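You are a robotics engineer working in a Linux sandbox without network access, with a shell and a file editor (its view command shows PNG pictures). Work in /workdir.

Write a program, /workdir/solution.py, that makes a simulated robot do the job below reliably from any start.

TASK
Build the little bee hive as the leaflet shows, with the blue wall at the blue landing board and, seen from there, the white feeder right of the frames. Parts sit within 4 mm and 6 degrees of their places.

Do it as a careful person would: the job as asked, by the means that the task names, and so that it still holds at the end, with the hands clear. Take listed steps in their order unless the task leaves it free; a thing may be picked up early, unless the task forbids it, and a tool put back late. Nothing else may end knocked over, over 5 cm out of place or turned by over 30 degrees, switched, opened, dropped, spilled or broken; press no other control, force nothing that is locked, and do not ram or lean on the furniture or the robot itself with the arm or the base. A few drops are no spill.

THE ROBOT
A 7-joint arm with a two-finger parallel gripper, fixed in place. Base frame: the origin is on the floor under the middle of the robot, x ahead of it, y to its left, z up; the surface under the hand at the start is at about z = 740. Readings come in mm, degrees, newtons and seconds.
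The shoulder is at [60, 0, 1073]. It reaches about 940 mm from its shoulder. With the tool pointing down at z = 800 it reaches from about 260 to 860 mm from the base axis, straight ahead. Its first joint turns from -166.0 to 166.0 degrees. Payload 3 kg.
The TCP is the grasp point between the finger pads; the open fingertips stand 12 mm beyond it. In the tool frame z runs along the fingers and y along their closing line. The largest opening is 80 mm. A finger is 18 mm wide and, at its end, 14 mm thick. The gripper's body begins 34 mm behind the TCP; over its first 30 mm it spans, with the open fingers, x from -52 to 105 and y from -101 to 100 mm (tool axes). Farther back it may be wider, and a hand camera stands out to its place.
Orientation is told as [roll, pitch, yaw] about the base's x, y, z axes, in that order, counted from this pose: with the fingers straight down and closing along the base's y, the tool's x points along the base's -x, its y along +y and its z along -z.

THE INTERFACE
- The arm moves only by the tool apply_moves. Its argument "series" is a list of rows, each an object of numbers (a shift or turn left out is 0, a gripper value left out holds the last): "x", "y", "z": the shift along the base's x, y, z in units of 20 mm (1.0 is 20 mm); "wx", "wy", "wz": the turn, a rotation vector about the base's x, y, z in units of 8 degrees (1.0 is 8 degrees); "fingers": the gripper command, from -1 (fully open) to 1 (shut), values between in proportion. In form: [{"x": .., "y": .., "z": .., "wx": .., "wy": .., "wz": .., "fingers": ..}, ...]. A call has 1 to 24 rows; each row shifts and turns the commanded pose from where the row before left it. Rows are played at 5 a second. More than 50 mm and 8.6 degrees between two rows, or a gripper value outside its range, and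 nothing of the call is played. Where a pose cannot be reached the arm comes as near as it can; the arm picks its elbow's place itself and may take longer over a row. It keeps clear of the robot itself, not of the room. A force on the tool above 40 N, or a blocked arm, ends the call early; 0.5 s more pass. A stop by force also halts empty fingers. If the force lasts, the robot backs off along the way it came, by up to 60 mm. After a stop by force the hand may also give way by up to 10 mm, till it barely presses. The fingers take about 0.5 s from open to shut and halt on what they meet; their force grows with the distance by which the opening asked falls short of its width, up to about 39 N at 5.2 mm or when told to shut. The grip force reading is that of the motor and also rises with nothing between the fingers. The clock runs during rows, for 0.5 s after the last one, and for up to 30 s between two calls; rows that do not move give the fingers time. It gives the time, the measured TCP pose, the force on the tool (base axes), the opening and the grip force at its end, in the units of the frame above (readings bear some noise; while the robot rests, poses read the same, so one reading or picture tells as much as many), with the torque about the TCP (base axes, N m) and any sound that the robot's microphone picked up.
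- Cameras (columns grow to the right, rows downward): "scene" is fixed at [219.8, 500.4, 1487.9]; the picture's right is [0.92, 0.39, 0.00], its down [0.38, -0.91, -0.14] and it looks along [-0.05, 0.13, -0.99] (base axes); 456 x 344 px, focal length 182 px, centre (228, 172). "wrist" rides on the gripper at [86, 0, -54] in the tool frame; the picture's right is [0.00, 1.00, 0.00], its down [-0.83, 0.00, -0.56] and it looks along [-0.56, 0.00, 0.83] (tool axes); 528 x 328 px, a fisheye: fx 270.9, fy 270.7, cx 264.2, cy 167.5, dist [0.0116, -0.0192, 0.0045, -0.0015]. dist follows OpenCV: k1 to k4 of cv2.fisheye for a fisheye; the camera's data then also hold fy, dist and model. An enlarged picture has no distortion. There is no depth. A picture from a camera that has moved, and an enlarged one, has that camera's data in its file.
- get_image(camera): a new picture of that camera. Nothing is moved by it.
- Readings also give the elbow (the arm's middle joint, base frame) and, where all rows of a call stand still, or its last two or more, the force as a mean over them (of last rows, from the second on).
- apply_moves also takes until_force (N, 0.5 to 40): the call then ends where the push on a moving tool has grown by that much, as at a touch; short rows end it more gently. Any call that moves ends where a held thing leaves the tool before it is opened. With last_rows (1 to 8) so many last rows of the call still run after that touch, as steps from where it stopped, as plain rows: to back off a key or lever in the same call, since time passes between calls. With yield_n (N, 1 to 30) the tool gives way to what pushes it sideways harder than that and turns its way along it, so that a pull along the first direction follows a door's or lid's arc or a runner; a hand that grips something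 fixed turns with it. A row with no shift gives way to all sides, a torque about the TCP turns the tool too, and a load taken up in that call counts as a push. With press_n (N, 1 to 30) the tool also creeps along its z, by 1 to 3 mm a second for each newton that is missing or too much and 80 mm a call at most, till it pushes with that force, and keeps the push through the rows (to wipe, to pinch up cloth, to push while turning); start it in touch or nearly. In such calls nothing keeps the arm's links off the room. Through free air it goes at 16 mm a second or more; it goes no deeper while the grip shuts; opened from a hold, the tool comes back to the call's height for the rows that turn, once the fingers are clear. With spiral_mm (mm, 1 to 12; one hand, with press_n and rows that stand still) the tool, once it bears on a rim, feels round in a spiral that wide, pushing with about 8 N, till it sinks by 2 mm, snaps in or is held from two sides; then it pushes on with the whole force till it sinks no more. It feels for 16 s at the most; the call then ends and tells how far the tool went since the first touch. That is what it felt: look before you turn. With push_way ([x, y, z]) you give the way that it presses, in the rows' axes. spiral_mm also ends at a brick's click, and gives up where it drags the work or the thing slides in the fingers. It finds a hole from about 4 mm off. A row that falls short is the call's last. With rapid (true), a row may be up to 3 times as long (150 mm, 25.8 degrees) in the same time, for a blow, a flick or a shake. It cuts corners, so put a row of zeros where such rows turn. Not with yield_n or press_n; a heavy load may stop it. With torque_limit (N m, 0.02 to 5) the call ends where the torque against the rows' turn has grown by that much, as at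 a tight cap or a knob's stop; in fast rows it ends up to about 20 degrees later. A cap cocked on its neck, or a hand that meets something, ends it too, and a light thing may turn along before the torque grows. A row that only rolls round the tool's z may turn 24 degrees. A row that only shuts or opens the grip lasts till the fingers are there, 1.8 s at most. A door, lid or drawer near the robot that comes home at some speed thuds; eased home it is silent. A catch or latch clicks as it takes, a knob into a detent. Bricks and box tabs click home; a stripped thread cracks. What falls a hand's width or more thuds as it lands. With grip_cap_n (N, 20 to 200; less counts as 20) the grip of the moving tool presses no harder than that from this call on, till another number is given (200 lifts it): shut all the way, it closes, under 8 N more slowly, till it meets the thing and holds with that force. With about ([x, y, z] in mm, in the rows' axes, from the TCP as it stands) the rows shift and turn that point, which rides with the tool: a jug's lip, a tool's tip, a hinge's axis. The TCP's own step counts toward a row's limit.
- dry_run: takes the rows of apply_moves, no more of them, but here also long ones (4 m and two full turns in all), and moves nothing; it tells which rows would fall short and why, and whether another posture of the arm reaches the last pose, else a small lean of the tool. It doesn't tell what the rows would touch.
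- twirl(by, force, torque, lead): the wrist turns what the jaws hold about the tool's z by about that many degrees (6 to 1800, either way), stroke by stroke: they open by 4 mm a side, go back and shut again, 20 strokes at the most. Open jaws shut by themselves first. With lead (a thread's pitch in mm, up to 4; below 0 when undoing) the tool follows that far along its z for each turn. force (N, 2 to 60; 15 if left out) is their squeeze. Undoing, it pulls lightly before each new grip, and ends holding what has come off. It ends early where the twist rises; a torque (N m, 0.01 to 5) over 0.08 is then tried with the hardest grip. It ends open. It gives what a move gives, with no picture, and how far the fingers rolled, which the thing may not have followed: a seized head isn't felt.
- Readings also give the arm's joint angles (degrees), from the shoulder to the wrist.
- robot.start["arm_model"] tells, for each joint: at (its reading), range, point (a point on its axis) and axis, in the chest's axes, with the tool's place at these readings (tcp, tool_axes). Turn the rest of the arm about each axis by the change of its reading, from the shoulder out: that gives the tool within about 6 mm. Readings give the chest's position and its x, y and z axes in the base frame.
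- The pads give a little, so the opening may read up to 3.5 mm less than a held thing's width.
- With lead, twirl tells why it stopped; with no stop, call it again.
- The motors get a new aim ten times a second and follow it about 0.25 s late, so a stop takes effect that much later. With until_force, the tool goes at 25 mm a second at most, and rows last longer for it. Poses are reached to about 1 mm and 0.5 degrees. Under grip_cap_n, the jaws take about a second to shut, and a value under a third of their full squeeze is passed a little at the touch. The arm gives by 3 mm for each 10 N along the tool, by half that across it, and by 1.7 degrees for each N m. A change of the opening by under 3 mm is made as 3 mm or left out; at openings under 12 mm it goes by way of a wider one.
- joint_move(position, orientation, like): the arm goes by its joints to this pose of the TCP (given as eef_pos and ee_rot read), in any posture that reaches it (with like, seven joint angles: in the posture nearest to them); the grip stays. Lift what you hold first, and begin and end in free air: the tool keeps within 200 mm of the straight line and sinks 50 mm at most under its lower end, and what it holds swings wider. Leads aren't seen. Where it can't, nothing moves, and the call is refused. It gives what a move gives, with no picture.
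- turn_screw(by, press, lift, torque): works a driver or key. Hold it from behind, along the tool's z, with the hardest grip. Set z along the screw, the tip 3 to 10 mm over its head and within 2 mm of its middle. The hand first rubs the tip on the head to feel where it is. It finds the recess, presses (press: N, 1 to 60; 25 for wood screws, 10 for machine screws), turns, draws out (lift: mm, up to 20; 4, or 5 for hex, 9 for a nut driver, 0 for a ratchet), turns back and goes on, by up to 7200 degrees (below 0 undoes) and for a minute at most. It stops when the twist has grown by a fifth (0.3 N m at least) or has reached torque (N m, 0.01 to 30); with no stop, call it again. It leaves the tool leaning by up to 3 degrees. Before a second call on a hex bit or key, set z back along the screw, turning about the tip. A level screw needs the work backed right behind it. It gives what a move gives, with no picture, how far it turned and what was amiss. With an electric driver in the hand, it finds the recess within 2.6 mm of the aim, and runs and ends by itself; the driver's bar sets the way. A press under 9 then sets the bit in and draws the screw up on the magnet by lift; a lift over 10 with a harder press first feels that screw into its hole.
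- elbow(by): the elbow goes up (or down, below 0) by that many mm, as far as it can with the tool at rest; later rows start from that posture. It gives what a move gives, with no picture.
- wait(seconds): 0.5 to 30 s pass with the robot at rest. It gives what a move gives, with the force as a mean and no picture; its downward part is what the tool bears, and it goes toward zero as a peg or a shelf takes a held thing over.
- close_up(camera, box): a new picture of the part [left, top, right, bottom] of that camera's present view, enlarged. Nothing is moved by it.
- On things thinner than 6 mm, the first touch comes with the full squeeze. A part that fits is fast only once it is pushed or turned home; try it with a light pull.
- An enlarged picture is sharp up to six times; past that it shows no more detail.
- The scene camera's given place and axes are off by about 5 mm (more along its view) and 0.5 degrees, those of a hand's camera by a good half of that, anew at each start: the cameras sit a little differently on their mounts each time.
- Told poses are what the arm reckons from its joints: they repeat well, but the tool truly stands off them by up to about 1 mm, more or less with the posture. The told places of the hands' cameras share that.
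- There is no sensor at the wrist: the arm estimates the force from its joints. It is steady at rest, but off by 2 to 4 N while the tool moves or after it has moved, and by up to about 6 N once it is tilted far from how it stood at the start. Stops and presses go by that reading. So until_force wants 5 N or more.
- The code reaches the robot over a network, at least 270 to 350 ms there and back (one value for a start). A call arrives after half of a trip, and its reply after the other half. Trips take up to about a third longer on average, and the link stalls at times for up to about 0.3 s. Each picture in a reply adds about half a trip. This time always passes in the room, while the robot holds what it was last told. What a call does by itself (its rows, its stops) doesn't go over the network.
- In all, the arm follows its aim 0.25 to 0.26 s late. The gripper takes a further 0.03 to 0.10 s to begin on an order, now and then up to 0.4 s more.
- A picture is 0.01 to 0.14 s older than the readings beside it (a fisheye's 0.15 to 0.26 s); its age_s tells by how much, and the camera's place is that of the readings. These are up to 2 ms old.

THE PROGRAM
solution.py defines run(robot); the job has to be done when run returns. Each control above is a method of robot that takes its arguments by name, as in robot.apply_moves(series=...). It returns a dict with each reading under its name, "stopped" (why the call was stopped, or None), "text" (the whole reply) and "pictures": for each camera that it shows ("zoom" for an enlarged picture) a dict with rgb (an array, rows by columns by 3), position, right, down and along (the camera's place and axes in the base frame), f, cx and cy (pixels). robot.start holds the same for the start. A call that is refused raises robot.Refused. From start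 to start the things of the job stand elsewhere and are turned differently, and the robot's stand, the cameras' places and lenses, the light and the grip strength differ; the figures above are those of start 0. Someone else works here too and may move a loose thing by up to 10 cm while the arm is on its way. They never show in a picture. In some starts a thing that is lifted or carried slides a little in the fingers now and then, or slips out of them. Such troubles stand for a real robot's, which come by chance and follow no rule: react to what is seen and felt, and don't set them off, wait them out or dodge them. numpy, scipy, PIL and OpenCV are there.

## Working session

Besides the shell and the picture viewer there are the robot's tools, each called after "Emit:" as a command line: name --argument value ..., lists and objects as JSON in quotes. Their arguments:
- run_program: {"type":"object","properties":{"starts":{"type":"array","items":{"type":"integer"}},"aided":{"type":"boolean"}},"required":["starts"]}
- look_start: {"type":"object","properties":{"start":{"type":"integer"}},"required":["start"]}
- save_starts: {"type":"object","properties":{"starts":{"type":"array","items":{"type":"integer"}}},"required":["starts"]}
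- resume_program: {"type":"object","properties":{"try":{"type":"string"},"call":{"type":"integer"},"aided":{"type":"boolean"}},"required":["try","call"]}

Start 0 reads:
t: 0.0
eef_pos: [-34.2, 461.6, 1045.2]
ee_rot: [0.1, 0.0, -0.1]
ft_force: [0.0, 0.0, 0.0]
torque: [0.0, 0.0, 0.0]
finger_gap: 80.0
finger_force: 0.0
joint angles: [52.3, -16.9, 47.2, 135.1, 14.6, 57.3, 90.3]
elbow: [-11.0, 7.0, 1392.0]
chest position: [-0.2, 0.1, 1073.1]
chest axes: [[1.0, 0.0, 0.0], [0.0, 1.0, 0.0], [0.0, 0.0, 1.0]]
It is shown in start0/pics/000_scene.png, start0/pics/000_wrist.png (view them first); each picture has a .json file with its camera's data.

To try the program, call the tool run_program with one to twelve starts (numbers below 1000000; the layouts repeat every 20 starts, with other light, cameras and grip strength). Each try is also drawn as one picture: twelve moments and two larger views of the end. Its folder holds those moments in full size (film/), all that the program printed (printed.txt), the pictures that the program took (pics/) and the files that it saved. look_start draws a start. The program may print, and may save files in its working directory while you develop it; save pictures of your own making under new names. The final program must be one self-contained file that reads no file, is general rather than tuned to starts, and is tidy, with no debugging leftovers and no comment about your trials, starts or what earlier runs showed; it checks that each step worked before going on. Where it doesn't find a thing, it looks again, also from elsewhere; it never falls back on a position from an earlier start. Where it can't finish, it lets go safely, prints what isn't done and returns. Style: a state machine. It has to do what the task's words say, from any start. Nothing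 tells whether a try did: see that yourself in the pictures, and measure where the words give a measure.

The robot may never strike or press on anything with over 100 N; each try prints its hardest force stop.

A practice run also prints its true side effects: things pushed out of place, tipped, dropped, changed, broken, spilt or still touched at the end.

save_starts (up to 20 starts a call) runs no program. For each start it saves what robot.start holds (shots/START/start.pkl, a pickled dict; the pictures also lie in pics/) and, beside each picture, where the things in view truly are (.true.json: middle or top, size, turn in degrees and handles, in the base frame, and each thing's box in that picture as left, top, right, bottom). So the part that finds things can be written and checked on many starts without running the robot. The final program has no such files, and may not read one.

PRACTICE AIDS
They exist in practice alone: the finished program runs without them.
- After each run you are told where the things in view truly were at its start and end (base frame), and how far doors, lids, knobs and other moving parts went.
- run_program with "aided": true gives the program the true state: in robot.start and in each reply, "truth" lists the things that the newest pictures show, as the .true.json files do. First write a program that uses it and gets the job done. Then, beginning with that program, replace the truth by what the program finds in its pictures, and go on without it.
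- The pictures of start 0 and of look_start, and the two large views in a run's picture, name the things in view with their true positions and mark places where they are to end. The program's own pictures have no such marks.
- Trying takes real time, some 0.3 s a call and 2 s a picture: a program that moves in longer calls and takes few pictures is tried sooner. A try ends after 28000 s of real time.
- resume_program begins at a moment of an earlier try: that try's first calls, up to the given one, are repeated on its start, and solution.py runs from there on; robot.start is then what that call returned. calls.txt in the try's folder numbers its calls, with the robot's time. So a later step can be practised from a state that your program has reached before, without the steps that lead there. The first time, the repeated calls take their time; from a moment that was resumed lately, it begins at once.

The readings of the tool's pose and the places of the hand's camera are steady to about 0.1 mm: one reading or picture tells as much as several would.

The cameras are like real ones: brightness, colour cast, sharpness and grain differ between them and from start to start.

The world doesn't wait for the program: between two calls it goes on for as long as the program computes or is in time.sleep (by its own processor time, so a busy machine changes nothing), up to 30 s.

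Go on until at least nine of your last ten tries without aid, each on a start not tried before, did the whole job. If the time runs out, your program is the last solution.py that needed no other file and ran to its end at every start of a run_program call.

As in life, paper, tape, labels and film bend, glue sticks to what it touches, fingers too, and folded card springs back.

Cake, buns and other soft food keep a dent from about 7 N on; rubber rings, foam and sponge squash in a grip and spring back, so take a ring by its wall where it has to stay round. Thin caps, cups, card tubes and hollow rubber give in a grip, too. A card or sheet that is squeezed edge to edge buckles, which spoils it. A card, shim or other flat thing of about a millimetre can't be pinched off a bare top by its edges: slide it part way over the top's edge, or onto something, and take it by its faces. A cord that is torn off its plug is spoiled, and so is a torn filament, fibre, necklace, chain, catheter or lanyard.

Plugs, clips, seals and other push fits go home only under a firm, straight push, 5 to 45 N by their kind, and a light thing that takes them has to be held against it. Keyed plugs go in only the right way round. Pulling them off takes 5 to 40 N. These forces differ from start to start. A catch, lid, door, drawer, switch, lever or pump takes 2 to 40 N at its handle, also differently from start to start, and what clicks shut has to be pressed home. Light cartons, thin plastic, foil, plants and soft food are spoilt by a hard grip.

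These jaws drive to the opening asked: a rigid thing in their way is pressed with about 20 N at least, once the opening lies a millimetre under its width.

```bash
cd /workdir; ls -laR . | head -50; cat start0/pics/*.json; nproc; free -g; python3 -c "import cv2, scipy, numpy; print(cv2.__version__, scipy.__version__, numpy.__version__)"
```

```text
.:
total 16
drwxr-xr-x  4 agent agent 4096 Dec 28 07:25 .
drwxr-xr-x 22 root  root  4096 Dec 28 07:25 ..
drwxr-xr-x  2 agent agent 4096 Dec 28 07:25 pics
drwxr-xr-x  3 agent agent 4096 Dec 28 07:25 start0

./pics:
total 8
drwxr-xr-x 2 agent agent 4096 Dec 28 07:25 .
drwxr-xr-x 4 agent agent 4096 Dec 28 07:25 ..

./start0:
total 12
drwxr-xr-x 3 agent agent 4096 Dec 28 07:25 .
drwxr-xr-x 4 agent agent 4096 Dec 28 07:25 ..
drwxr-xr-x 2 agent agent 4096 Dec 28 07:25 pics

./start0/pics:
total 576
drwxr-xr-x 2 agent agent   4096 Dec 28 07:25 .
drwxr-xr-x 3 agent agent   4096 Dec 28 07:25 ..
-rw-r--r-- 1 agent agent    193 Jan  1  1970 000_scene.json
-rw-r--r-- 1 agent agent 287797 Jan  1  1970 000_scene.png
-rw-r--r-- 1 agent agent    270 Jan  1  1970 000_wrist.json
-rw-r--r-- 1 agent agent 279660 Jan  1  1970 000_wrist.png
{"position": [219.8, 500.4, 1487.9], "right": [0.9224, 0.3862, 0.0], "down": [0.3824, -0.9133, -0.1399], "along": [-0.054, 0.129, -0.9902], "f": 182.1, "cx": 228.0, "cy": 172.0, "age_s": 0.046}{"position": [-120.2, 461.6, 1100.4], "right": [0.0026, 1.0, 0.003], "down": [0.8265, -0.0038, 0.5628], "along": [0.5629, 0.0011, -0.8265], "f": 270.9, "cx": 264.2, "cy": 167.5, "fy": 270.7, "dist": [0.0116, -0.0192, 0.0045, -0.0015], "model": "fisheye", "age_s": 0.219}2
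               total        used        free      shared  buff/cache   available
Mem:               3           0           3           0           0           3
Swap:              0           0           0
4.12.0 1.16.1 2.3.5
```

View /workdir/start0/pics/000_scene.png

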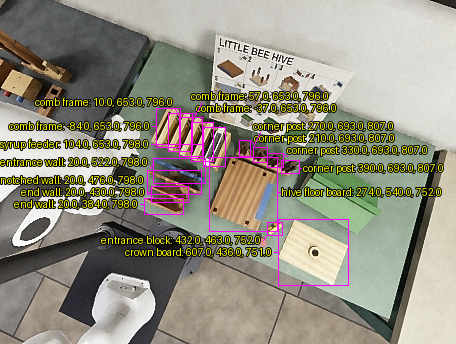

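View /workdir/start0/pics/000_wrist.png

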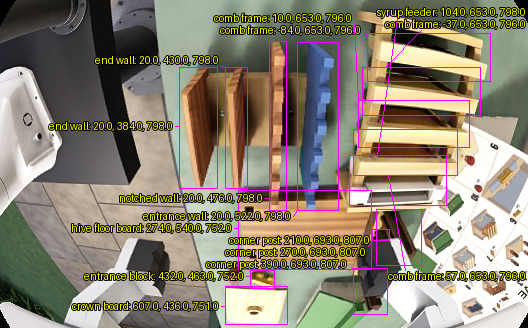

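Emit:
save_starts --starts '[0,1,2,3,4,5,6,7,8,9,10,11,12,13,14,15,16,17,18,19]'

```text
shots/0: start.pkl, pics/000_scene.true.json, pics/000_wrist.true.json
shots/1: start.pkl, pics/000_scene.true.json, pics/000_wrist.true.json
shots/2: start.pkl, pics/000_scene.true.json, pics/000_wrist.true.json
shots/3: start.pkl, pics/000_scene.true.json, pics/000_wrist.true.json
shots/4: start.pkl, pics/000_scene.true.json, pics/000_wrist.true.json
shots/5: start.pkl, pics/000_scene.true.json, pics/000_wrist.true.json
shots/6: start.pkl, pics/000_scene.true.json, pics/000_wrist.true.json
shots/7: start.pkl, pics/000_scene.true.json, pics/000_wrist.true.json
shots/8: start.pkl, pics/000_scene.true.json, pics/000_wrist.true.json
shots/9: start.pkl, pics/000_scene.true.json, pics/000_wrist.true.json
shots/10: start.pkl, pics/000_scene.true.json, pics/000_wrist.true.json
shots/11: start.pkl, pics/000_scene.true.json, pics/000_wrist.true.json
shots/12: start.pkl, pics/000_scene.true.json, pics/000_wrist.true.json
shots/13: start.pkl, pics/000_scene.true.json, pics/000_wrist.true.json
shots/14: start.pkl, pics/000_scene.true.json, pics/000_wrist.true.json
shots/15: start.pkl, pics/000_scene.true.json, pics/000_wrist.true.json
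shots/16: start.pkl, pics/000_scene.true.json, pics/000_wrist.true.json
shots/17: start.pkl, pics/000_scene.true.json, pics/000_wrist.true.json
shots/18: start.pkl, pics/000_scene.true.json, pics/000_wrist.true.json
shots/19: start.pkl, pics/000_scene.true.json, pics/000_wrist.true.json
```

Emit:
look_start --start 1

```text
t: 0.0
eef_pos: [548.8, 64.2, 1051.4]
ee_rot: [0.0, 0.0, 0.0]
ft_force: [0.0, 0.0, 0.0]
torque: [0.0, 0.0, 0.0]
finger_gap: 80.0
finger_force: 0.0
joint angles: [7.0, -8.0, 0.5, 130.8, 0.1, 57.2, 7.5]
elbow: [98.1, 4.9, 1397.0]
chest position: [0.2, 0.0, 1073.1]
chest axes: [[1.0, -0.0002, 0.0], [0.0002, 1.0, 0.0], [0.0, 0.0, 1.0]]
pictures: runs/002_start1/pics/000_scene.png, runs/002_start1/pics/000_wrist.png
```

```bash
cd /workdir; ls -R shots/0 runs; cat shots/0/pics/000_scene.true.json; echo; python3 -c "
import pickle
d=pickle.load(open('shots/0/start.pkl','rb'))
for k,v in d.items():
    if k=='pictures':
        for c,p in v.items(): print(c,{a:(b if a!='rgb' else b.shape) for a,b in p.items()})
    else: print(k,':',v)
"
```

```text
runs:
002_start1

runs/002_start1:
pics

runs/002_start1/pics:
000_scene.json
000_scene.png
000_wrist.json
000_wrist.png

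shots/0:
pics
start.pkl

shots/0/pics:
000_scene.json
000_scene.png
000_scene.true.json
000_wrist.json
000_wrist.png
000_wrist.true.json
{"time_s": 0.0, "things": [{"name": "hive floor board", "centre": [274.0, 540.0, 752.0], "size": [236.0, 198.0, 24.0], "yaw": 91.0, "tilt": 0, "foot_top_z": [740.0, 764.0], "box": [209, 157, 277, 231]}, {"name": "corner post", "centre": [210.0, 693.0, 807.0], "size": [26.0, 26.0, 123.0], "yaw": 0.0, "tilt": 0, "foot_top_z": [746.0, 869.0], "box": [239, 140, 250, 156]}, {"name": "corner post", "centre": [270.0, 693.0, 807.0], "size": [26.0, 26.0, 123.0], "yaw": 90.0, "tilt": 0, "foot_top_z": [746.0, 869.0], "box": [253, 147, 267, 162]}, {"name": "corner post", "centre": [330.0, 693.0, 807.0], "size": [26.0, 26.0, 123.0], "yaw": 0.0, "tilt": 0, "foot_top_z": [746.0, 869.0], "box": [267, 153, 283, 167]}, {"name": "corner post", "centre": [390.0, 693.0, 807.0], "size": [26.0, 26.0, 123.0], "yaw": 90.0, "tilt": 0, "foot_top_z": [746.0, 869.0], "box": [281, 160, 299, 173]}, {"name": "end wall", "centre": [20.0, 384.0, 798.0], "size": [119.0, 9.0, 105.0], "yaw": 0.0, "tilt": 0, "foot_top_z": [746.0, 851.0], "box": [144, 198, 183, 214]}, {"name": "end wall", "centre": [20.0, 430.0, 798.0], "size": [119.0, 9.0, 105.0], "yaw": 0.0, "tilt": 0, "foot_top_z": [746.0, 851.0], "box": [151, 186, 188, 202]}, {"name": "notched wall", "centre": [20.0, 476.0, 798.0], "size": [187.0, 9.0, 105.0], "yaw": 0.0, "tilt": 0, "foot_top_z": [746.0, 851.0], "box": [147, 170, 201, 194]}, {"name": "entrance wall", "centre": [20.0, 522.0, 798.0], "size": [187.0, 9.0, 105.0], "yaw": 0.0, "tilt": 0, "foot_top_z": [746.0, 851.0], "box": [153, 158, 205, 183]}, {"name": "comb frame", "centre": [-84.0, 653.0, 796.0], "size": [20.0, 152.0, 92.0], "yaw": 0.0, "tilt": 0, "foot_top_z":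 [750.0, 841.0], "box": [156, 108, 180, 147]}, {"name": "comb frame", "centre": [-37.0, 653.0, 796.0], "size": [20.0, 152.0, 92.0], "yaw": 0.0, "tilt": 0, "foot_top_z": [750.0, 841.0], "box": [168, 113, 192, 151]}, {"name": "comb frame", "centre": [10.0, 653.0, 796.0], "size": [20.0, 152.0, 92.0], "yaw": 0.0, "tilt": 0, "foot_top_z": [750.0, 841.0], "box": [179, 117, 202, 156]}, {"name": "comb frame", "centre": [57.0, 653.0, 796.0], "size": [20.0, 152.0, 92.0], "yaw": 0.0, "tilt": 0, "foot_top_z": [750.0, 841.0], "box": [191, 122, 213, 161]}, {"name": "syrup feeder", "centre": [104.0, 653.0, 798.0], "size": [26.0, 152.0, 88.0], "yaw": 0.0, "tilt": 0, "foot_top_z": [754.0, 841.0], "box": [203, 127, 225, 166]}, {"name": "entrance block", "centre": [432.0, 463.0, 752.0], "size": [56.0, 23.0, 24.0], "yaw": 56.0, "tilt": 0, "foot_top_z": [740.0, 764.0], "box": [267, 222, 282, 235]}, {"name": "crown board", "centre": [607.0, 436.0, 751.0], "size": [226.0, 158.0, 22.0], "yaw": -4.0, "tilt": 0, "foot_top_z": [740.0, 762.0], "box": [278, 219, 348, 285]}]}
stopped : None
text : t: 0.0
eef_pos: [-34.2, 461.6, 1045.2]
ee_rot: [0.1, 0.0, -0.1]
ft_force: [0.0, 0.0, 0.0]
torque: [0.0, 0.0, 0.0]
finger_gap: 80.0
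finger_force: 0.0
joint angles: [52.3, -16.9, 47.2, 135.1, 14.6, 57.3, 90.3]
elbow: [-11.0, 7.0, 1392.0]
chest position: [-0.2, 0.1, 1073.1]
chest axes: [[1.0, 0.0, 0.0], [0.0, 1.0, 0.0], [0.0, 0.0, 1.0]]
t : 0.0
eef_pos : [-34.2, 461.6, 1045.2]
ee_rot : [0.1, 0.0, -0.1]
ft_force : [0.0, 0.0, 0.0]
torque : [0.0, 0.0, 0.0]
finger_gap : 80.0
finger_force : 0.0
joint angles : [52.3, -16.9, 47.2, 135.1, 14.6, 57.3, 90.3]
elbow : [-11.0, 7.0, 1392.0]
chest position : [-0.2, 0.1, 1073.1]
chest axes : [[1.0, 0.0, 0.0], [0.0, 1.0, 0.0], [0.0, 0.0, 1.0]]
scene {'position': array([ 219.8,  500.4, 1487.9]), 'right': array([0.9224, 0.3862, 0.    ]), 'down': array([ 0.3824, -0.9133, -0.1399]), 'along': array([-0.054 ,  0.129 , -0.9902]), 'f': 182.1, 'cx': 228.0, 'cy': 172.0, 'age_s': 0.046, 'rgb': (344, 456, 3)}
wrist {'position': array([-120.2,  461.6, 1100.4]), 'right': array([0.0026, 1.    , 0.003 ]), 'down': array([ 0.8265, -0.0038,  0.5628]), 'along': array([ 0.5629,  0.0011, -0.8265]), 'f': 270.9, 'cx': 264.2, 'cy': 167.5, 'fy': 270.7, 'dist': array([ 0.0116, -0.0192,  0.0045, -0.0015]), 'model': 'fisheye', 'age_s': 0.219, 'rgb': (328, 528, 3)}
arm_model : {'at': [52.33, -16.91, 47.21, 135.11, 14.64, 57.29, 90.34], 'range': [[-164.0, 164.0], [-99.0, 99.0], [-164.0, 164.0], [6.0, 174.0], [-164.0, 164.0], [-33.0, 179.0], [-209.0, 119.0]], 'point': [[60.0, 0.0, 0.0], [60.0, 0.0, 0.0], [3.8, -72.8, 302.3], [-11.3, 6.7, 318.6], [-33.9, 373.1, 179.1], [-33.9, 373.1, 179.1], [-34.2, 461.4, 72.3]], 'axis': [[0.0, 0.0, 1.0], [-0.7916, 0.611, 0.0], [-0.1777, -0.2302, 0.9568], [-0.9668, -0.1407, -0.2134], [-0.0038, 0.8427, -0.5384], [-1.0, -0.0047, -0.0004], [0.0004, 0.0024, -1.0]], 'slides': [False, False, False, False, False, False, False], 'tcp': [-34.2, 461.6, -27.7], 'tool_axes': [[-1.0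, 0.0013, -0.0004], [0.0013, 1.0, 0.0024], [0.0004, 0.0024, -1.0]]}
```

View /workdir/runs/002_start1/pics/000_scene.png

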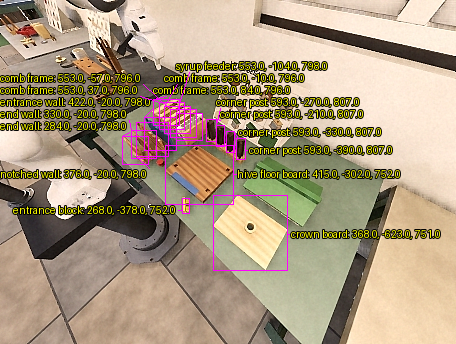

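View /workdir/runs/002_start1/pics/000_wrist.png

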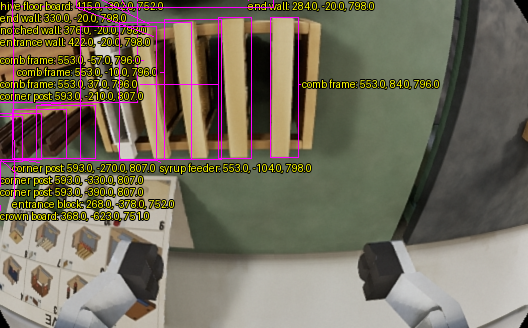

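```bash
cd /workdir; cat > survey.py <<'E'
import pickle, json, numpy as np, cv2
ims=[];ws=[]
for s in range(20):
    d=pickle.load(open(f'shots/{s}/start.pkl','rb'))
    t=json.load(open(f'shots/{s}/pics/000_scene.true.json'))
    p=d['pictures']['scene']
    print('=====',s,d['eef_pos'],d['ee_rot'],d['joint angles'],'chest',d['chest position'],'cam',p['position'],p['along'],p['f'],p['rgb'].shape, 'wf', d['pictures']['wrist']['f'], d['pictures']['wrist']['rgb'].shape)
    for th in t['things']:
        print('   ',th['name'],th['centre'],th['size'],th['yaw'],th['tilt'], {k:v for k,v in th.items() if k not in('name','centre','size','yaw','tilt','box','foot_top_z')})
    ims.append(cv2.resize(p['rgb'],(456,344))); ws.append(cv2.resize(d['pictures']['wrist']['rgb'],(528,328)))
for n,(a,b) in enumerate([(0,12),(12,20)]):
    L=ims[a:b]; rows=[np.hstack(L[i:i+4]) for i in range(0,len(L),4)]
    cv2.imwrite(f'pics/scenes{n}.png',np.vstack(rows)[:,:,::-1])
    L=ws[a:b]; rows=[np.hstack(L[i:i+4]) for i in range(0,len(L),4)]
    cv2.imwrite(f'pics/wrists{n}.png',np.vstack(rows)[:,:,::-1])
E
python3 survey.py > survey.txt; grep ===== survey.txt; sed -n 18,90p survey.txt
```

```text
===== 0 [-34.2, 461.6, 1045.2] [0.1, 0.0, -0.1] [52.3, -16.9, 47.2, 135.1, 14.6, 57.3, 90.3] chest [-0.2, 0.1, 1073.1] cam [ 219.8  500.4 1487.9] [-0.054   0.129  -0.9902] 182.1 (344, 456, 3) wf 270.9 (328, 528, 3)
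===== 1 [548.8, 64.2, 1051.4] [0.0, 0.0, 0.0] [7.0, -8.0, 0.5, 130.8, 0.1, 57.2, 7.5] chest [0.2, 0.0, 1073.1] cam [ 221.5 -648.7 1328.4] [ 0.4073  0.3582 -0.8401] 152.8 (344, 456, 3) wf 270.9 (328, 528, 3)
===== 2 [-91.9, 378.8, 1045.6] [0.1, 0.0, -0.1] [103.4, -22.9, 8.2, 146.3, 3.8, 56.3, 108.9] chest [-0.0, 0.2, 1073.0] cam [ 219.6  501.5 1488.2] [-0.0956  0.4011 -0.911 ] 152.8 (344, 456, 3) wf 270.9 (328, 528, 3)
===== 3 [112.8, -447.6, 1003.2] [0.0, 0.0, -0.2] [-81.1, -11.5, -2.2, 142.3, -0.6, 49.2, -82.6] chest [0.2, 0.2, 1072.8] cam [ 220.3 -499.1 1328. ] [ 0.1005  0.2667 -0.9585] 172.4 (344, 456, 3) wf 270.9 (328, 528, 3)
===== 4 [507.2, -68.3, 1010.3] [0.0, 0.0, 0.0] [4.0, -12.1, -12.6, 141.5, -3.4, 50.4, -6.1] chest [0.1, -0.1, 1073.1] cam [ 221.2 -648.  1328.7] [ 0.3214  0.5684 -0.7574] 206.9 (344, 456, 3) wf 270.9 (328, 528, 3)
===== 5 [-4.8, 487.6, 988.5] [-0.1, 0.0, -0.1] [70.6, -3.6, 26.9, 135.5, 2.3, 47.9, 96.0] chest [-0.3, 0.1, 1072.9] cam [ 398.7  500.2 1328.1] [-0.3883  0.058  -0.9197] 155.6 (344, 456, 3) wf 270.9 (328, 528, 3)
===== 6 [439.5, 162.2, 1044.6] [0.0, 0.1, -0.1] [22.9, -21.7, 0.2, 145.5, 0.1, 56.3, 23.1] chest [0.1, -0.1, 1073.1] cam [  52.2  500.8 1488.8] [ 0.6307  0.2129 -0.7462] 195.1 (344, 456, 3) wf 270.9 (328, 528, 3)
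===== 7 [372.5, 417.7, 1063.2] [0.0, 0.0, 0.0] [52.4, -3.9, 0.7, 124.3, 0.1, 59.5, 53.1] chest [-0.1, 0.0, 1072.9] cam [ 399.1 -647.7 1488.8] [-0.2551  0.6319 -0.7319] 202.2 (344, 456, 3) wf 270.9 (328, 528, 3)
===== 8 [202.6, -413.2, 1086.4] [0.1, 0.0, 0.0] [-68.4, -19.7, -2.4, 137.3, -0.9, 62.5, -70.2] chest [0.1, 0.1, 1072.9] cam [ 220.1 -648.4 1328.2] [ 0.0399  0.4646 -0.8846] 173.5 (344, 456, 3) wf 270.9 (328, 528, 3)
===== 9 [226.4, -350.1, 999.4] [0.0, 0.1, 0.1] [-63.2, -22.4, -1.4, 153.4, -0.8, 49.0, -64.0] chest [0.1, 0.0, 1073.1] cam [ 398.8 -499.5 1488.1] [-0.3415  0.1657 -0.9252] 158.2 (344, 456, 3) wf 270.9 (328, 528, 3)
===== 10 [21.9, 467.6, 1049.2] [-0.1, 0.1, 0.0] [49.4, -16.4, 43.3, 135.0, 13.3, 57.9, 84.3] chest [0.0, -0.0, 1073.1] cam [ 398.3 -498.3 1488.8] [-0.4734  0.4901 -0.7319] 174.5 (344, 456, 3) wf 270.9 (328, 528, 3)
===== 11 [377.3, 413.5, 1000.8] [0.0, 0.1, -0.1] [52.2, 0.4, 0.3, 129.1, 0.1, 50.6, 52.5] chest [-0.2, -0.0, 1073.1] cam [ 398.7 -647.2 1489.6] [-0.3636  0.7957 -0.4844] 152.8 (344, 456, 3) wf 270.9 (328, 528, 3)
===== 12 [163.6, 341.0, 1004.1] [0.0, 0.0, 0.2] [72.1, -29.1, 1.1, 158.2, 0.6, 51.0, 72.5] chest [0.0, 0.1, 1072.9] cam [ 399.6  500.4 1487.9] [-0.113   0.1022 -0.9883] 178.7 (344, 456, 3) wf 270.9 (328, 528, 3)
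===== 13 [97.8, -372.9, 1026.8] [0.1, 0.0, -0.1] [-82.8, -27.5, -1.4, 153.3, -0.8, 54.3, -83.5] chest [0.1, 0.1, 1073.0] cam [ 220.1 -648.8 1488. ] [ 0.0401  0.3213 -0.9461] 176.6 (344, 456, 3) wf 270.9 (328, 528, 3)
===== 14 [376.7, 305.9, 1055.0] [0.0, 0.0, -0.1] [43.9, -17.4, 0.1, 140.0, 0.0, 57.4, 44.1] chest [0.0, 0.1, 1073.0] cam [ 220.3  500.3 1487.8] [ 0.0597  0.0897 -0.9942] 231.8 (344, 456, 3) wf 270.9 (328, 528, 3)
===== 15 [555.5, -49.8, 1060.1] [-0.1, 0.0, 0.0] [4.4, -7.8, -9.9, 129.2, -1.6, 58.5, -4.5] chest [-0.1, -0.0, 1073.1] cam [ 220.8 -498.1 1328.5] [ 0.2187  0.5339 -0.8168] 155.6 (344, 456, 3) wf 270.9 (328, 528, 3)
===== 16 [43.9, 440.7, 1046.7] [0.0, -0.3, 0.1] [59.0, -19.7, 31.8, 140.4, 11.9, 57.1, 82.7] chest [0.0, 0.0, 1073.2] cam [ 219.4  499.7 1327.9] [-0.1763 -0.0732 -0.9816] 152.8 (344, 456, 3) wf 270.9 (328, 528, 3)
===== 17 [210.3, 490.8, 1053.2] [0.1, 0.0, 0.0] [71.8, -4.8, 1.1, 127.0, 0.1, 57.7, 72.8] chest [0.1, -0.0, 1072.9] cam [ 219.9 -647.1 1329.4] [-0.0305  0.8176 -0.5749] 185.2 (344, 456, 3) wf 270.9 (328, 528, 3)
===== 18 [50.2, 428.6, 1082.1] [0.0, 0.0, 0.0] [62.9, -23.6, 26.2, 139.0, 11.5, 62.9, 81.9] chest [0.0, -0.1, 1073.1] cam [ 220.1  500.1 1487.8] [ 0.0275  0.0189 -0.9994] 220.1 (344, 456, 3) wf 270.9 (328, 528, 3)
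===== 19 [267.5, 464.8, 1085.4] [0.0, 0.0, 0.0] [64.4, -7.2, 1.5, 124.7, 0.2, 62.5, 65.8] chest [0.1, 0.1, 1073.1] cam [  50.8  499.5 1328. ] [ 0.2502 -0.119  -0.9609] 152.8 (344, 456, 3) wf 270.9 (328, 528, 3)
===== 1 [548.8, 64.2, 1051.4] [0.0, 0.0, 0.0] [7.0, -8.0, 0.5, 130.8, 0.1, 57.2, 7.5] chest [0.2, 0.0, 1073.1] cam [ 221.5 -648.7 1328.4] [ 0.4073  0.3582 -0.8401] 152.8 (344, 456, 3) wf 270.9 (328, 528, 3)
    hive floor board [415.0, -302.0, 752.0] [236.0, 198.0, 24.0] -88.0 0 {}
    corner post [593.0, -210.0, 807.0] [26.0, 26.0, 123.0] -90.0 0 {}
    corner post [593.0, -270.0, 807.0] [26.0, 26.0, 123.0] 0.0 0 {}
    corner post [593.0, -330.0, 807.0] [26.0, 26.0, 123.0] -90.0 0 {}
    corner post [593.0, -390.0, 807.0] [26.0, 26.0, 123.0] 0.0 0 {}
    end wall [284.0, -20.0, 798.0] [119.0, 9.0, 105.0] -90.0 0 {}
    end wall [330.0, -20.0, 798.0] [119.0, 9.0, 105.0] -90.0 0 {}
    notched wall [376.0, -20.0, 798.0] [187.0, 9.0, 105.0] -90.0 0 {}
    entrance wall [422.0, -20.0, 798.0] [187.0, 9.0, 105.0] -90.0 0 {}
    comb frame [553.0, 84.0, 796.0] [20.0, 152.0, 92.0] -90.0 0 {}
    comb frame [553.0, 37.0, 796.0] [20.0, 152.0, 92.0] -90.0 0 {}
    comb frame [553.0, -10.0, 796.0] [20.0, 152.0, 92.0] -90.0 0 {}
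    comb frame [553.0, -57.0, 796.0] [20.0, 152.0, 92.0] -90.0 0 {}
    syrup feeder [553.0, -104.0, 798.0] [26.0, 152.0, 88.0] -90.0 0 {}
    entrance block [268.0, -378.0, 752.0] [56.0, 23.0, 24.0] -131.0 0 {}
    crown board [368.0, -623.0, 751.0] [226.0, 158.0, 22.0] -87.0 0 {}
===== 2 [-91.9, 378.8, 1045.6] [0.1, 0.0, -0.1] [103.4, -22.9, 8.2, 146.3, 3.8, 56.3, 108.9] chest [-0.0, 0.2, 1073.0] cam [ 219.6  501.5 1488.2] [-0.0956  0.4011 -0.911 ] 152.8 (344, 456, 3) wf 270.9 (328, 528, 3)
    hive floor board [365.0, 520.0, 752.0] [236.0, 198.0, 24.0] -5.0 0 {}
    corner post [260.0, 693.0, 807.0] [26.0, 26.0, 123.0] 0.0 0 {}
    corner post [320.0, 693.0, 807.0] [26.0, 26.0, 123.0] 90.0 0 {}
    corner post [380.0, 693.0, 807.0] [26.0, 26.0, 123.0] 0.0 0 {}
    corner post [440.0, 693.0, 807.0] [26.0, 26.0, 123.0] 90.0 0 {}
    end wall [70.0, 384.0, 798.0] [119.0, 9.0, 105.0] 0.0 0 {}
    end wall [70.0, 430.0, 798.0] [119.0, 9.0, 105.0] 0.0 0 {}
    notched wall [70.0, 476.0, 798.0] [187.0, 9.0, 105.0] 0.0 0 {}
    entrance wall [70.0, 522.0, 798.0] [187.0, 9.0, 105.0] 0.0 0 {}
    comb frame [-34.0, 653.0, 796.0] [20.0, 152.0, 92.0] 0.0 0 {}
    comb frame [13.0, 653.0, 796.0] [20.0, 152.0, 92.0] 0.0 0 {}
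    comb frame [60.0, 653.0, 796.0] [20.0, 152.0, 92.0] 0.0 0 {}
    comb frame [107.0, 653.0, 796.0] [20.0, 152.0, 92.0] 0.0 0 {}
    syrup feeder [154.0, 653.0, 798.0] [26.0, 152.0, 88.0] 0.0 0 {}
    entrance block [188.0, 421.0, 752.0] [56.0, 23.0, 24.0] -65.0 0 {}
    crown board [692.0, 484.0, 751.0] [226.0, 158.0, 22.0] -12.0 0 {}
===== 3 [112.8, -447.6, 1003.2] [0.0, 0.0, -0.2] [-81.1, -11.5, -2.2, 142.3, -0.6, 49.2, -82.6] chest [0.2, 0.2, 1072.8] cam [ 220.3 -499.1 1328. ] [ 0.1005  0.2667 -0.9585] 172.4 (344, 456, 3) wf 270.9 (328, 528, 3)
    hive floor board [444.0, -332.0, 752.0] [236.0, 198.0, 24.0] -87.0 0 {}
    corner post [593.0, -260.0, 807.0] [26.0, 26.0, 123.0] -90.0 0 {}
    corner post [593.0, -320.0, 807.0] [26.0, 26.0, 123.0] 0.0 0 {}
    corner post [593.0, -380.0, 807.0] [26.0, 26.0, 123.0] -90.0 0 {}
    corner post [593.0, -440.0, 807.0] [26.0, 26.0, 123.0] 0.0 0 {}
    end wall [284.0, -70.0, 798.0] [119.0, 9.0, 105.0] -90.0 0 {}
    end wall [330.0, -70.0, 798.0] [119.0, 9.0, 105.0] -90.0 0 {}
    notched wall [376.0, -70.0, 798.0] [187.0, 9.0, 105.0] -90.0 0 {}
    entrance wall [422.0, -70.0, 798.0] [187.0, 9.0, 105.0] -90.0 0 {}
    comb frame [553.0, 34.0, 796.0] [20.0, 152.0, 92.0] -90.0 0 {}
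    comb frame [553.0, -13.0, 796.0] [20.0, 152.0, 92.0] -90.0 0 {}
    comb frame [553.0, -60.0, 796.0] [20.0, 152.0, 92.0] -90.0 0 {}
    comb frame [553.0, -107.0, 796.0] [20.0, 152.0, 92.0] -90.0 0 {}
    syrup feeder [553.0, -154.0, 798.0] [26.0, 152.0, 88.0] -90.0 0 {}
    entrance block [262.0, -294.0, 752.0] [56.0, 23.0, 24.0] 85.0 0 {}
    crown board [387.0, -628.0, 751.0] [226.0, 158.0, 22.0] -102.0 0 {}
===== 4 [507.2, -68.3, 1010.3] [0.0, 0.0, 0.0] [4.0, -12.1, -12.6, 141.5, -3.4, 50.4, -6.1] chest [0.1, -0.1, 1073.1] cam [ 221.2 -648.  1328.7] [ 0.3214  0.5684 -0.7574] 206.9 (344, 456, 3) wf 270.9 (328, 528, 3)
    hive floor board [438.0, -400.0, 752.0] [236.0, 198.0, 24.0] -90.0 0 {}
    corner post [593.0, -310.0, 807.0] [26.0, 26.0, 123.0] -90.0 0 {}
    corner post [593.0, -370.0, 807.0] [26.0, 26.0, 123.0] 0.0 0 {}
    corner post [593.0, -430.0, 807.0] [26.0, 26.0, 123.0] -90.0 0 {}
    corner post [593.0, -490.0, 807.0] [26.0, 26.0, 123.0] 0.0 0 {}
    end wall [284.0, -120.0, 798.0] [119.0, 9.0, 105.0] -90.0 0 {}
    end wall [330.0, -120.0, 798.0] [119.0, 9.0, 105.0] -90.0 0 {}
    notched wall [376.0, -120.0, 798.0] [187.0, 9.0, 105.0] -90.0 0 {}
    entrance wall [422.0, -120.0, 798.0] [187.0, 9.0, 105.0] -90.0 0 {}
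    comb frame [553.0, -16.0, 796.0] [20.0, 152.0, 92.0] -90.0 0 {}
    comb frame [553.0, -63.0, 796.0] [20.0, 152.0, 92.0] -90.0 0 {}
    comb frame [553.0, -110.0, 796.0] [20.0, 152.0, 92.0] -90.0 0 {}
    comb frame [553.0, -157.0, 796.0] [20.0, 152.0, 92.0] -90.0 0 {}
    syrup feeder [553.0, -204.0, 798.0] [26.0, 152.0, 88.0] -90.0 0 {}
    entrance block [308.0, -242.0, 752.0] [56.0, 23.0, 24.0] 82.0 0 {}
    crown board [343.0, -697.0, 751.0] [226.0, 158.0, 22.0] -100.0 0 {}
===== 5 [-4.8, 487.6, 988.5] [-0.1, 0.0, -0.1] [70.6, -3.6, 26.9, 135.5, 2.3, 47.9, 96.0] chest [-0.3, 0.1, 1072.9] cam [ 398.7  500.2 1328.1] [-0.3883  0.058  -0.9197] 155.6 (344, 456, 3) wf 270.9 (328, 528, 3)
    hive floor board [354.0, 455.0, 752.0] [236.0, 198.0, 24.0] -2.0 0 {}
    corner post [260.0, 643.0, 807.0] [26.0, 26.0, 123.0] 0.0 0 {}
    corner post [320.0, 643.0, 807.0] [26.0, 26.0, 123.0] 90.0 0 {}
    corner post [380.0, 643.0, 807.0] [26.0, 26.0, 123.0] 0.0 0 {}
```

View /workdir/pics/scenes0.png

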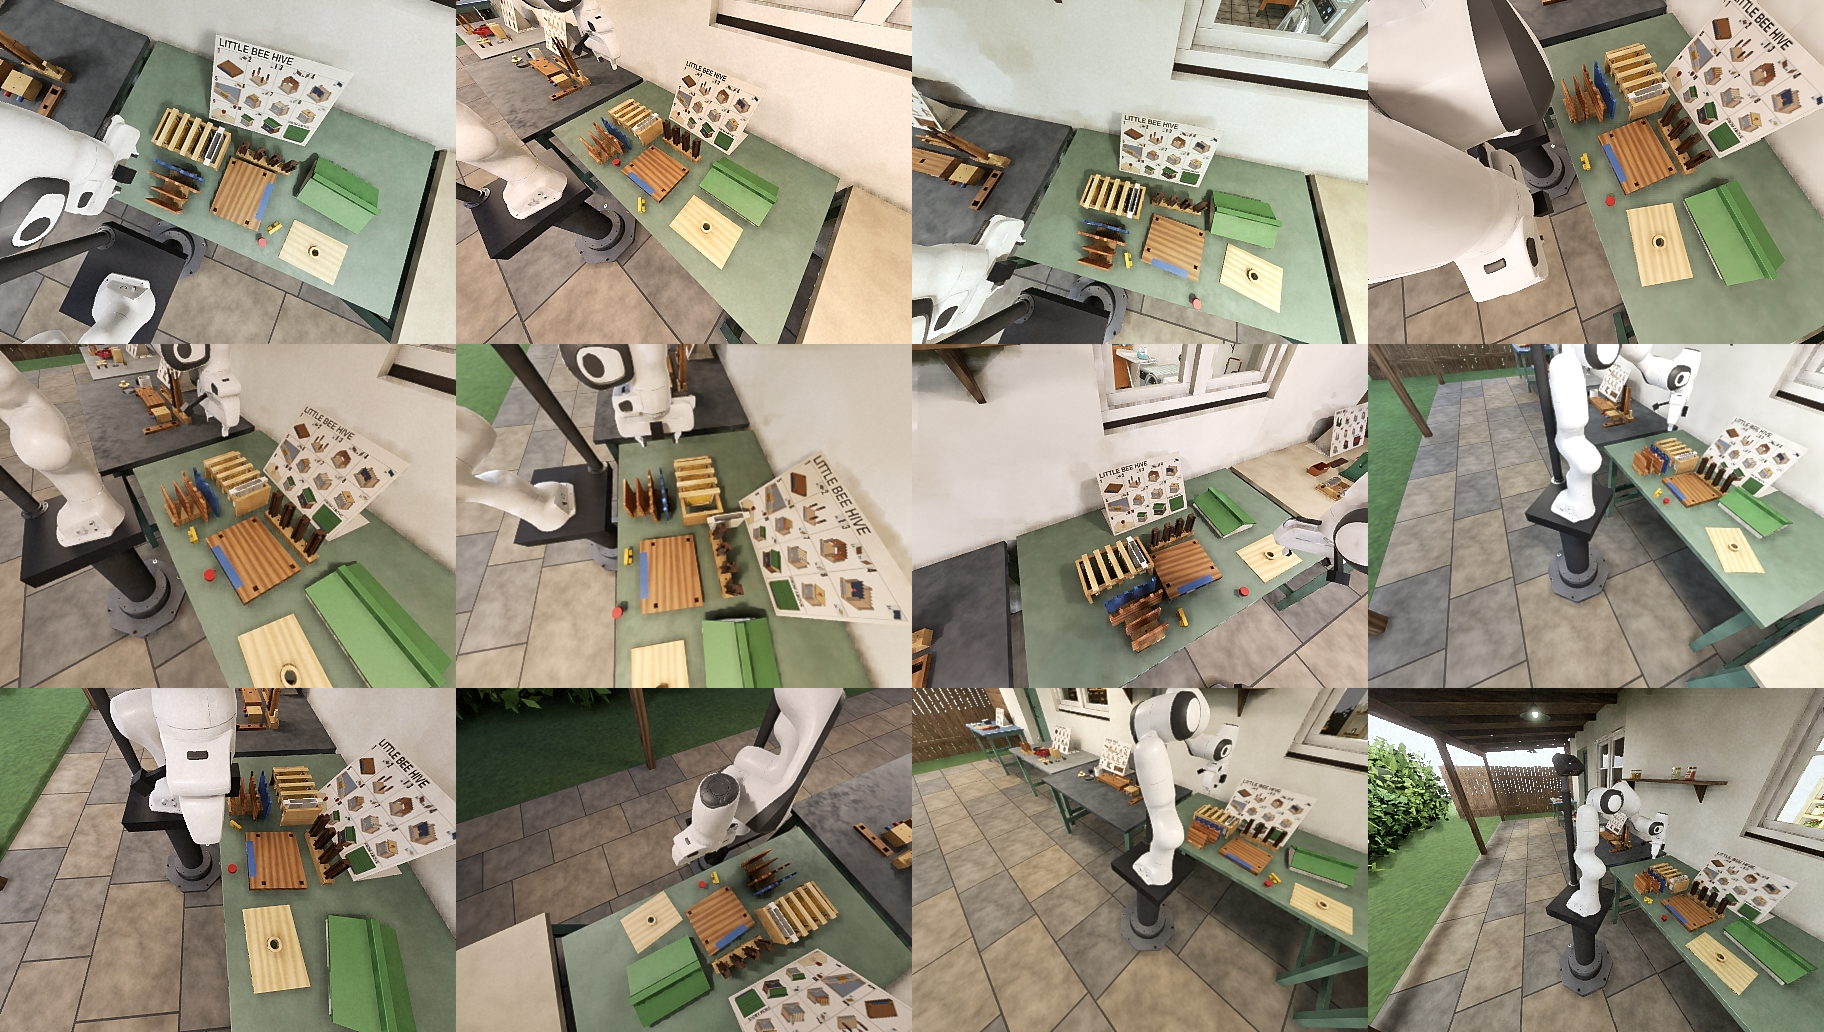

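```bash
cd /workdir; cat > survey2.py <<'E'
import pickle, json, numpy as np
for s in range(20):
    t=json.load(open(f'shots/{s}/pics/000_scene.true.json'))['things']+json.load(open(f'shots/{s}/pics/000_wrist.true.json'))['things']
    seen=set(); out={}
    for th in t:
        k=(th['name'],tuple(th['centre']))
        if k in seen: continue
        seen.add(k)
        out.setdefault(th['name'],[]).append((int(th['centre'][0]),int(th['centre'][1]),int(th['yaw'])))
    print(s,' | '.join(f"{k.split()[-2] if k.split()[-1] in('wall','board') else k.split()[-1]} {' '.join(str(x).replace(' ','') for x in v)}" for k,v in out.items()))
E
python3 survey2.py
cat > solution.py <<'E'
import numpy as np
def run(robot):
    for box in ([200,25,365,150],[205,30,290,95],[275,40,360,110],[200,80,285,140],[265,90,350,150],[140,95,235,170],[140,150,235,222],[200,135,305,235],[245,205,355,290],[290,150,390,240]):
        r=robot.close_up(camera='scene',box=box)
        print(r['text'], {k:(v.shape if k=='rgb' else v) for k,v in r['pictures']['zoom'].items()})
E
```

```text
0 floor (274,540,91) | post (210,693,0) (270,693,90) (330,693,0) (390,693,90) | end (20,384,0) (20,430,0) | notched (20,476,0) | entrance (20,522,0) | frame (-84,653,0) (-37,653,0) (10,653,0) (57,653,0) | feeder (104,653,0) | block (432,463,56) | crown (607,436,-4)
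1 floor (415,-302,-88) | post (593,-210,-90) (593,-270,0) (593,-330,-90) (593,-390,0) | end (284,-20,-90) (330,-20,-90) | notched (376,-20,-90) | entrance (422,-20,-90) | frame (553,84,-90) (553,37,-90) (553,-10,-90) (553,-57,-90) | feeder (553,-104,-90) | block (268,-378,-131) | crown (368,-623,-87)
2 floor (365,520,-5) | post (260,693,0) (320,693,90) (380,693,0) (440,693,90) | end (70,384,0) (70,430,0) | notched (70,476,0) | entrance (70,522,0) | frame (-34,653,0) (13,653,0) (60,653,0) (107,653,0) | feeder (154,653,0) | block (188,421,-65) | crown (692,484,-12)
3 floor (444,-332,-87) | post (593,-260,-90) (593,-320,0) (593,-380,-90) (593,-440,0) | end (284,-70,-90) (330,-70,-90) | notched (376,-70,-90) | entrance (422,-70,-90) | frame (553,34,-90) (553,-13,-90) (553,-60,-90) (553,-107,-90) | feeder (553,-154,-90) | block (262,-294,85) | crown (387,-628,-102)
4 floor (438,-400,-90) | post (593,-310,-90) (593,-370,0) (593,-430,-90) (593,-490,0) | end (284,-120,-90) (330,-120,-90) | notched (376,-120,-90) | entrance (422,-120,-90) | frame (553,-16,-90) (553,-63,-90) (553,-110,-90) (553,-157,-90) | feeder (553,-204,-90) | block (308,-242,82) | crown (343,-697,-100)
5 floor (354,455,-2) | post (260,643,0) (320,643,90) (380,643,0) (440,643,90) | end (70,334,0) (70,380,0) | notched (70,426,0) | entrance (70,472,0) | frame (-34,603,0) (13,603,0) (60,603,0) (107,603,0) | feeder (214,689,-180) | block (282,314,-3) | crown (670,395,-1)
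6 floor (475,446,-49) | post (532,589,-45) (575,547,45) (617,504,-45) (660,462,45) | end (179,505,-45) (212,537,-45) | notched (244,570,-45) | entrance (277,603,-45) | frame (296,769,-45) (329,736,-45) (362,702,-45) (396,669,-45) | feeder (429,636,-45) | block (277,418,32) | crown (648,102,-46)
7 floor (558,363,-48) | post (603,518,-45) (646,476,45) (688,433,-45) (730,391,45) | end (250,434,-45) (283,467,-45) | notched (315,499,-45) | entrance (348,532,-45) | frame (367,698,-45) (400,665,-45) (433,631,-45) (467,598,-45) | feeder (500,565,-45) | block (407,261,-106) | crown (771,27,110)
8 floor (418,-354,-93) | post (593,-260,-90) (593,-320,0) (593,-380,-90) (593,-440,0) | end (284,-70,-90) (330,-70,-90) | notched (376,-70,-90) | entrance (422,-70,-90) | frame (553,34,-90) (553,-13,-90) (553,-60,-90) (553,-107,-90) | feeder (553,-154,-90) | block (294,-184,-49) | crown (362,-641,91)
9 floor (439,-352,95) | post (593,-260,-90) (593,-320,0) (593,-380,-90) (593,-440,0) | end (284,-70,-90) (330,-70,-90) | notched (376,-70,-90) | entrance (422,-70,-90) | frame (553,34,-90) (553,-13,-90) (553,-60,-90) (553,-107,-90) | feeder (553,-154,-90) | block (276,-279,169) | crown (320,-623,-80)
10 floor (338,458,-4) | post (260,643,0) (320,643,90) (380,643,0) (440,643,90) | end (70,334,0) (70,380,0) | notched (70,426,0) | entrance (70,472,0) | frame (-34,603,0) (13,603,0) (60,603,0) (107,603,0) | feeder (154,603,0) | block (518,384,145) | crown (726,371,-176)
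11 floor (628,204,-45) | post (674,377,-45) (716,334,45) (759,292,-45) (801,250,45) | end (321,293,-45) (354,325,-45) | notched (386,358,-45) | entrance (419,390,-45) | frame (438,556,-45) (471,523,-45) (504,490,-45) (537,457,-45) | feeder (571,424,-45) | block (400,199,162) | crown (754,-47,-39)
12 floor (327,606,0) | post (210,743,0) (270,743,90) (330,743,0) (390,743,90) | end (20,434,0) (20,480,0) | notched (20,526,0) | entrance (20,572,0) | frame (-84,703,0) (-37,703,0) (10,703,0) (57,703,0) | feeder (104,703,0) | block (331,450,2) | crown (598,470,4)
13 floor (453,-438,-89) | post (593,-360,-90) (593,-420,0) (593,-480,-90) (593,-540,0) | end (284,-170,-90) (330,-170,-90) | notched (376,-170,-90) | entrance (422,-170,-90) | frame (553,-66,-90) (553,-113,-90) (553,-160,-90) (553,-207,-90) | feeder (553,-254,-90) | block (297,-272,17) | crown (332,-755,-90)
14 floor (288,535,2) | post (210,693,0) (270,693,90) (330,693,0) (390,693,90) | end (20,384,0) (20,430,0) | notched (20,476,0) | entrance (20,522,0) | frame (-84,653,0) (-37,653,0) (10,653,0) (57,653,0) | feeder (104,653,0) | block (140,372,-100) | crown (586,436,0)
15 floor (435,-418,-93) | post (593,-310,-90) (593,-370,0) (593,-430,-90) (593,-490,0) | end (284,-120,-90) (330,-120,-90) | notched (376,-120,-90) | entrance (422,-120,-90) | frame (553,-16,-90) (553,-63,-90) (553,-110,-90) (553,-157,-90) | feeder (675,-203,-176) | block (236,-257,86) | crown (359,-702,-80)
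16 floor (357,532,-2) | post (260,693,0) (320,693,90) (380,693,0) (440,693,90) | end (70,384,0) (70,430,0) | notched (70,476,0) | entrance (70,522,0) | frame (-34,653,0) (13,653,0) (60,653,0) (107,653,0) | feeder (154,653,0) | block (169,384,76) | crown (692,449,3)
17 floor (558,265,-45) | post (603,448,-45) (645,405,45) (688,363,-45) (730,321,45) | end (250,364,-45) (283,396,-45) | notched (315,429,-45) | entrance (348,461,-45) | frame (367,627,-45) (400,594,-45) (433,561,-45) (466,528,-45) | feeder (500,494,-45) | block (344,302,3) | crown (686,27,-44)
18 floor (330,551,-3) | post (260,693,0) (320,693,90) (380,693,0) (440,693,90) | end (70,384,0) (70,430,0) | notched (70,476,0) | entrance (70,522,0) | frame (-34,653,0) (13,653,0) (60,653,0) (107,653,0) | feeder (154,653,0) | block (498,452,30) | crown (676,423,0)
19 floor (333,470,91) | post (210,643,0) (270,643,90) (330,643,0) (390,643,90) | end (20,334,0) (20,380,0) | notched (20,426,0) | entrance (20,472,0) | frame (-84,603,0) (-37,603,0) (10,603,0) (57,603,0) | feeder (104,603,0) | block (139,368,156) | crown (587,378,-7)
```

Emit:
run_program --starts '[0]' --aided true

```text
start 0: the program ran to its end; ended at 5 s after 10 calls; force stops 0; side effects: none; picture: runs/003_start0/film.png
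truly, at the start (base frame, mm): hive floor board middle [274.0, 540.0, 752.0], turned 91.0 degrees; corner post middle [210.0, 693.0, 807.0], turned 0.0 degrees; corner post middle [270.0, 693.0, 807.0], turned 90.0 degrees; corner post middle [330.0, 693.0, 807.0], turned 0.0 degrees; corner post middle [390.0, 693.0, 807.0], turned 90.0 degrees; end wall middle [20.0, 384.0, 798.0], turned 0.0 degrees; end wall middle [20.0, 430.0, 798.0], turned 0.0 degrees; notched wall middle [20.0, 476.0, 798.0], turned 0.0 degrees; entrance wall middle [20.0, 522.0, 798.0], turned 0.0 degrees; comb frame middle [-84.0, 653.0, 796.0], turned 0.0 degrees; comb frame middle [-37.0, 653.0, 796.0], turned 0.0 degrees; comb frame middle [10.0, 653.0, 796.0], turned 0.0 degrees; comb frame middle [57.0, 653.0, 796.0], turned 0.0 degrees; syrup feeder middle [104.0, 653.0, 798.0], turned 0.0 degrees; entrance block middle [432.0, 463.0, 752.0], turned 56.0 degrees; crown board middle [607.0, 436.0, 751.0], turned -4.0 degrees
truly, at the end (base frame, mm): hive floor board middle [274.0, 540.0, 752.0], turned 91.0 degrees; corner post middle [210.0, 693.0, 807.0], turned 0.0 degrees; corner post middle [270.0, 693.0, 807.0], turned 90.0 degrees; corner post middle [330.0, 693.0, 807.0], turned 0.0 degrees; corner post middle [390.0, 693.0, 807.0], turned 90.0 degrees; end wall middle [20.0, 384.0, 798.0], turned 0.0 degrees; end wall middle [20.0, 430.0, 798.0], turned 0.0 degrees; notched wall middle [20.0, 476.0, 798.0], turned 0.0 degrees; entrance wall middle [20.0, 522.0, 798.0], turned 0.0 degrees; comb frame middle [-84.0, 653.0, 796.0], turned 0.0 degrees; comb frame middle [-37.0, 653.0, 796.0], turned 0.0 degrees; comb frame middle [10.0, 653.0, 796.0], turned 0.0 degrees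; comb frame middle [57.0, 653.0, 796.0], turned 0.0 degrees; syrup feeder middle [104.0, 653.0, 798.0], turned 0.0 degrees; entrance block middle [432.0, 463.0, 752.0], turned 56.0 degrees; crown board middle [607.0, 436.0, 751.0], turned -4.0 degrees
-0.054 ,  0.129 , -0.9902]), 'f': 963.9, 'cx': 124.8, 'cy': 751.5, 'age_s': 0.027, 'rgb': (344, 456, 3)}
4.92 times; it has an f, cx and cy of its own {'position': array([ 219.8,  500.4, 1487.9]), 'right': array([0.9224, 0.3862, 0.    ]), 'down': array([ 0.3824, -0.9133, -0.1399]), 'along': array([-0.054 ,  0.129 , -0.9902]), 'f': 895.1, 'cx': -211.8, 'cy': 648.7, 'age_s': 0.015, 'rgb': (344, 456, 3)}
5.37 times; it has an f, cx and cy of its own {'position': array([ 219.8,  500.4, 1487.9]), 'right': array([0.9224, 0.3862, 0.    ]), 'down': array([ 0.3824, -0.9133, -0.1399]), 'along': array([-0.054 ,  0.129 , -0.9902]), 'f': 977.1, 'cx': 150.2, 'cy': 504.6, 'age_s': 0.037, 'rgb': (344, 456, 3)}
5.37 times; it has an f, cx and cy of its own {'position': array([ 219.8,  500.4, 1487.9]), 'right': array([0.9224, 0.3862, 0.    ]), 'down': array([ 0.3824, -0.9133, -0.1399]), 'along': array([-0.054 ,  0.129 , -0.9902]), 'f': 977.1, 'cx': -198.5, 'cy': 451.0, 'age_s': 0.016, 'rgb': (344, 456, 3)}
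4.59 times; it has an f, cx and cy of its own {'position': array([ 219.8,  500.4, 1487.9]), 'right': array([0.9224, 0.3862, 0.    ]), 'down': array([ 0.3824, -0.9133, -0.1399]), 'along': array([-0.054 ,  0.129 , -0.9902]), 'f': 835.4, 'cx': 413.8, 'cy': 353.2, 'age_s': 0.048, 'rgb': (344, 456, 3)}
4.78 times; it has an f, cx and cy of its own {'position': array([ 219.8,  500.4, 1487.9]), 'right': array([0.9224, 0.3862, 0.    ]), 'down': array([ 0.3824, -0.9133, -0.1399]), 'along': array([-0.054 ,  0.129 , -0.9902]), 'f': 870.2, 'cx': 421.5, 'cy': 105.1, 'age_s': 0.026, 'rgb': (344, 456, 3)}
3.44 times; it has an f, cx and cy of its own {'position': array([ 219.8,  500.4, 1487.9]), 'right': array([0.9224, 0.3862, 0.    ]), 'down': array([ 0.3824, -0.9133, -0.1399]), 'along': array([-0.054 ,  0.129 , -0.9902]), 'f': 626.6, 'cx': 143.7, 'cy': 127.3, 'age_s': 0.048, 'rgb': (344, 456, 3)}
4.05 times; it has an f, cx and cy of its own {'position': array([ 219.8,  500.4, 1487.9]), 'right': array([0.9224, 0.3862, 0.    ]), 'down': array([ 0.3824, -0.9133, -0.1399]), 'along': array([-0.054 ,  0.129 , -0.9902]), 'f': 737.1, 'cx': -63.4, 'cy': -133.6, 'age_s': 0.037, 'rgb': (344, 456, 3)}
3.82 times; it has an f, cx and cy of its own {'position': array([ 219.8,  500.4, 1487.9]), 'right': array([0.9224, 0.3862, 0.    ]), 'down': array([ 0.3824, -0.9133, -0.1399]), 'along': array([-0.054 ,  0.129 , -0.9902]), 'f': 696.2, 'cx': -200.1, 'cy': 84.1, 'age_s': 0.045, 'rgb': (344, 456, 3)}
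```

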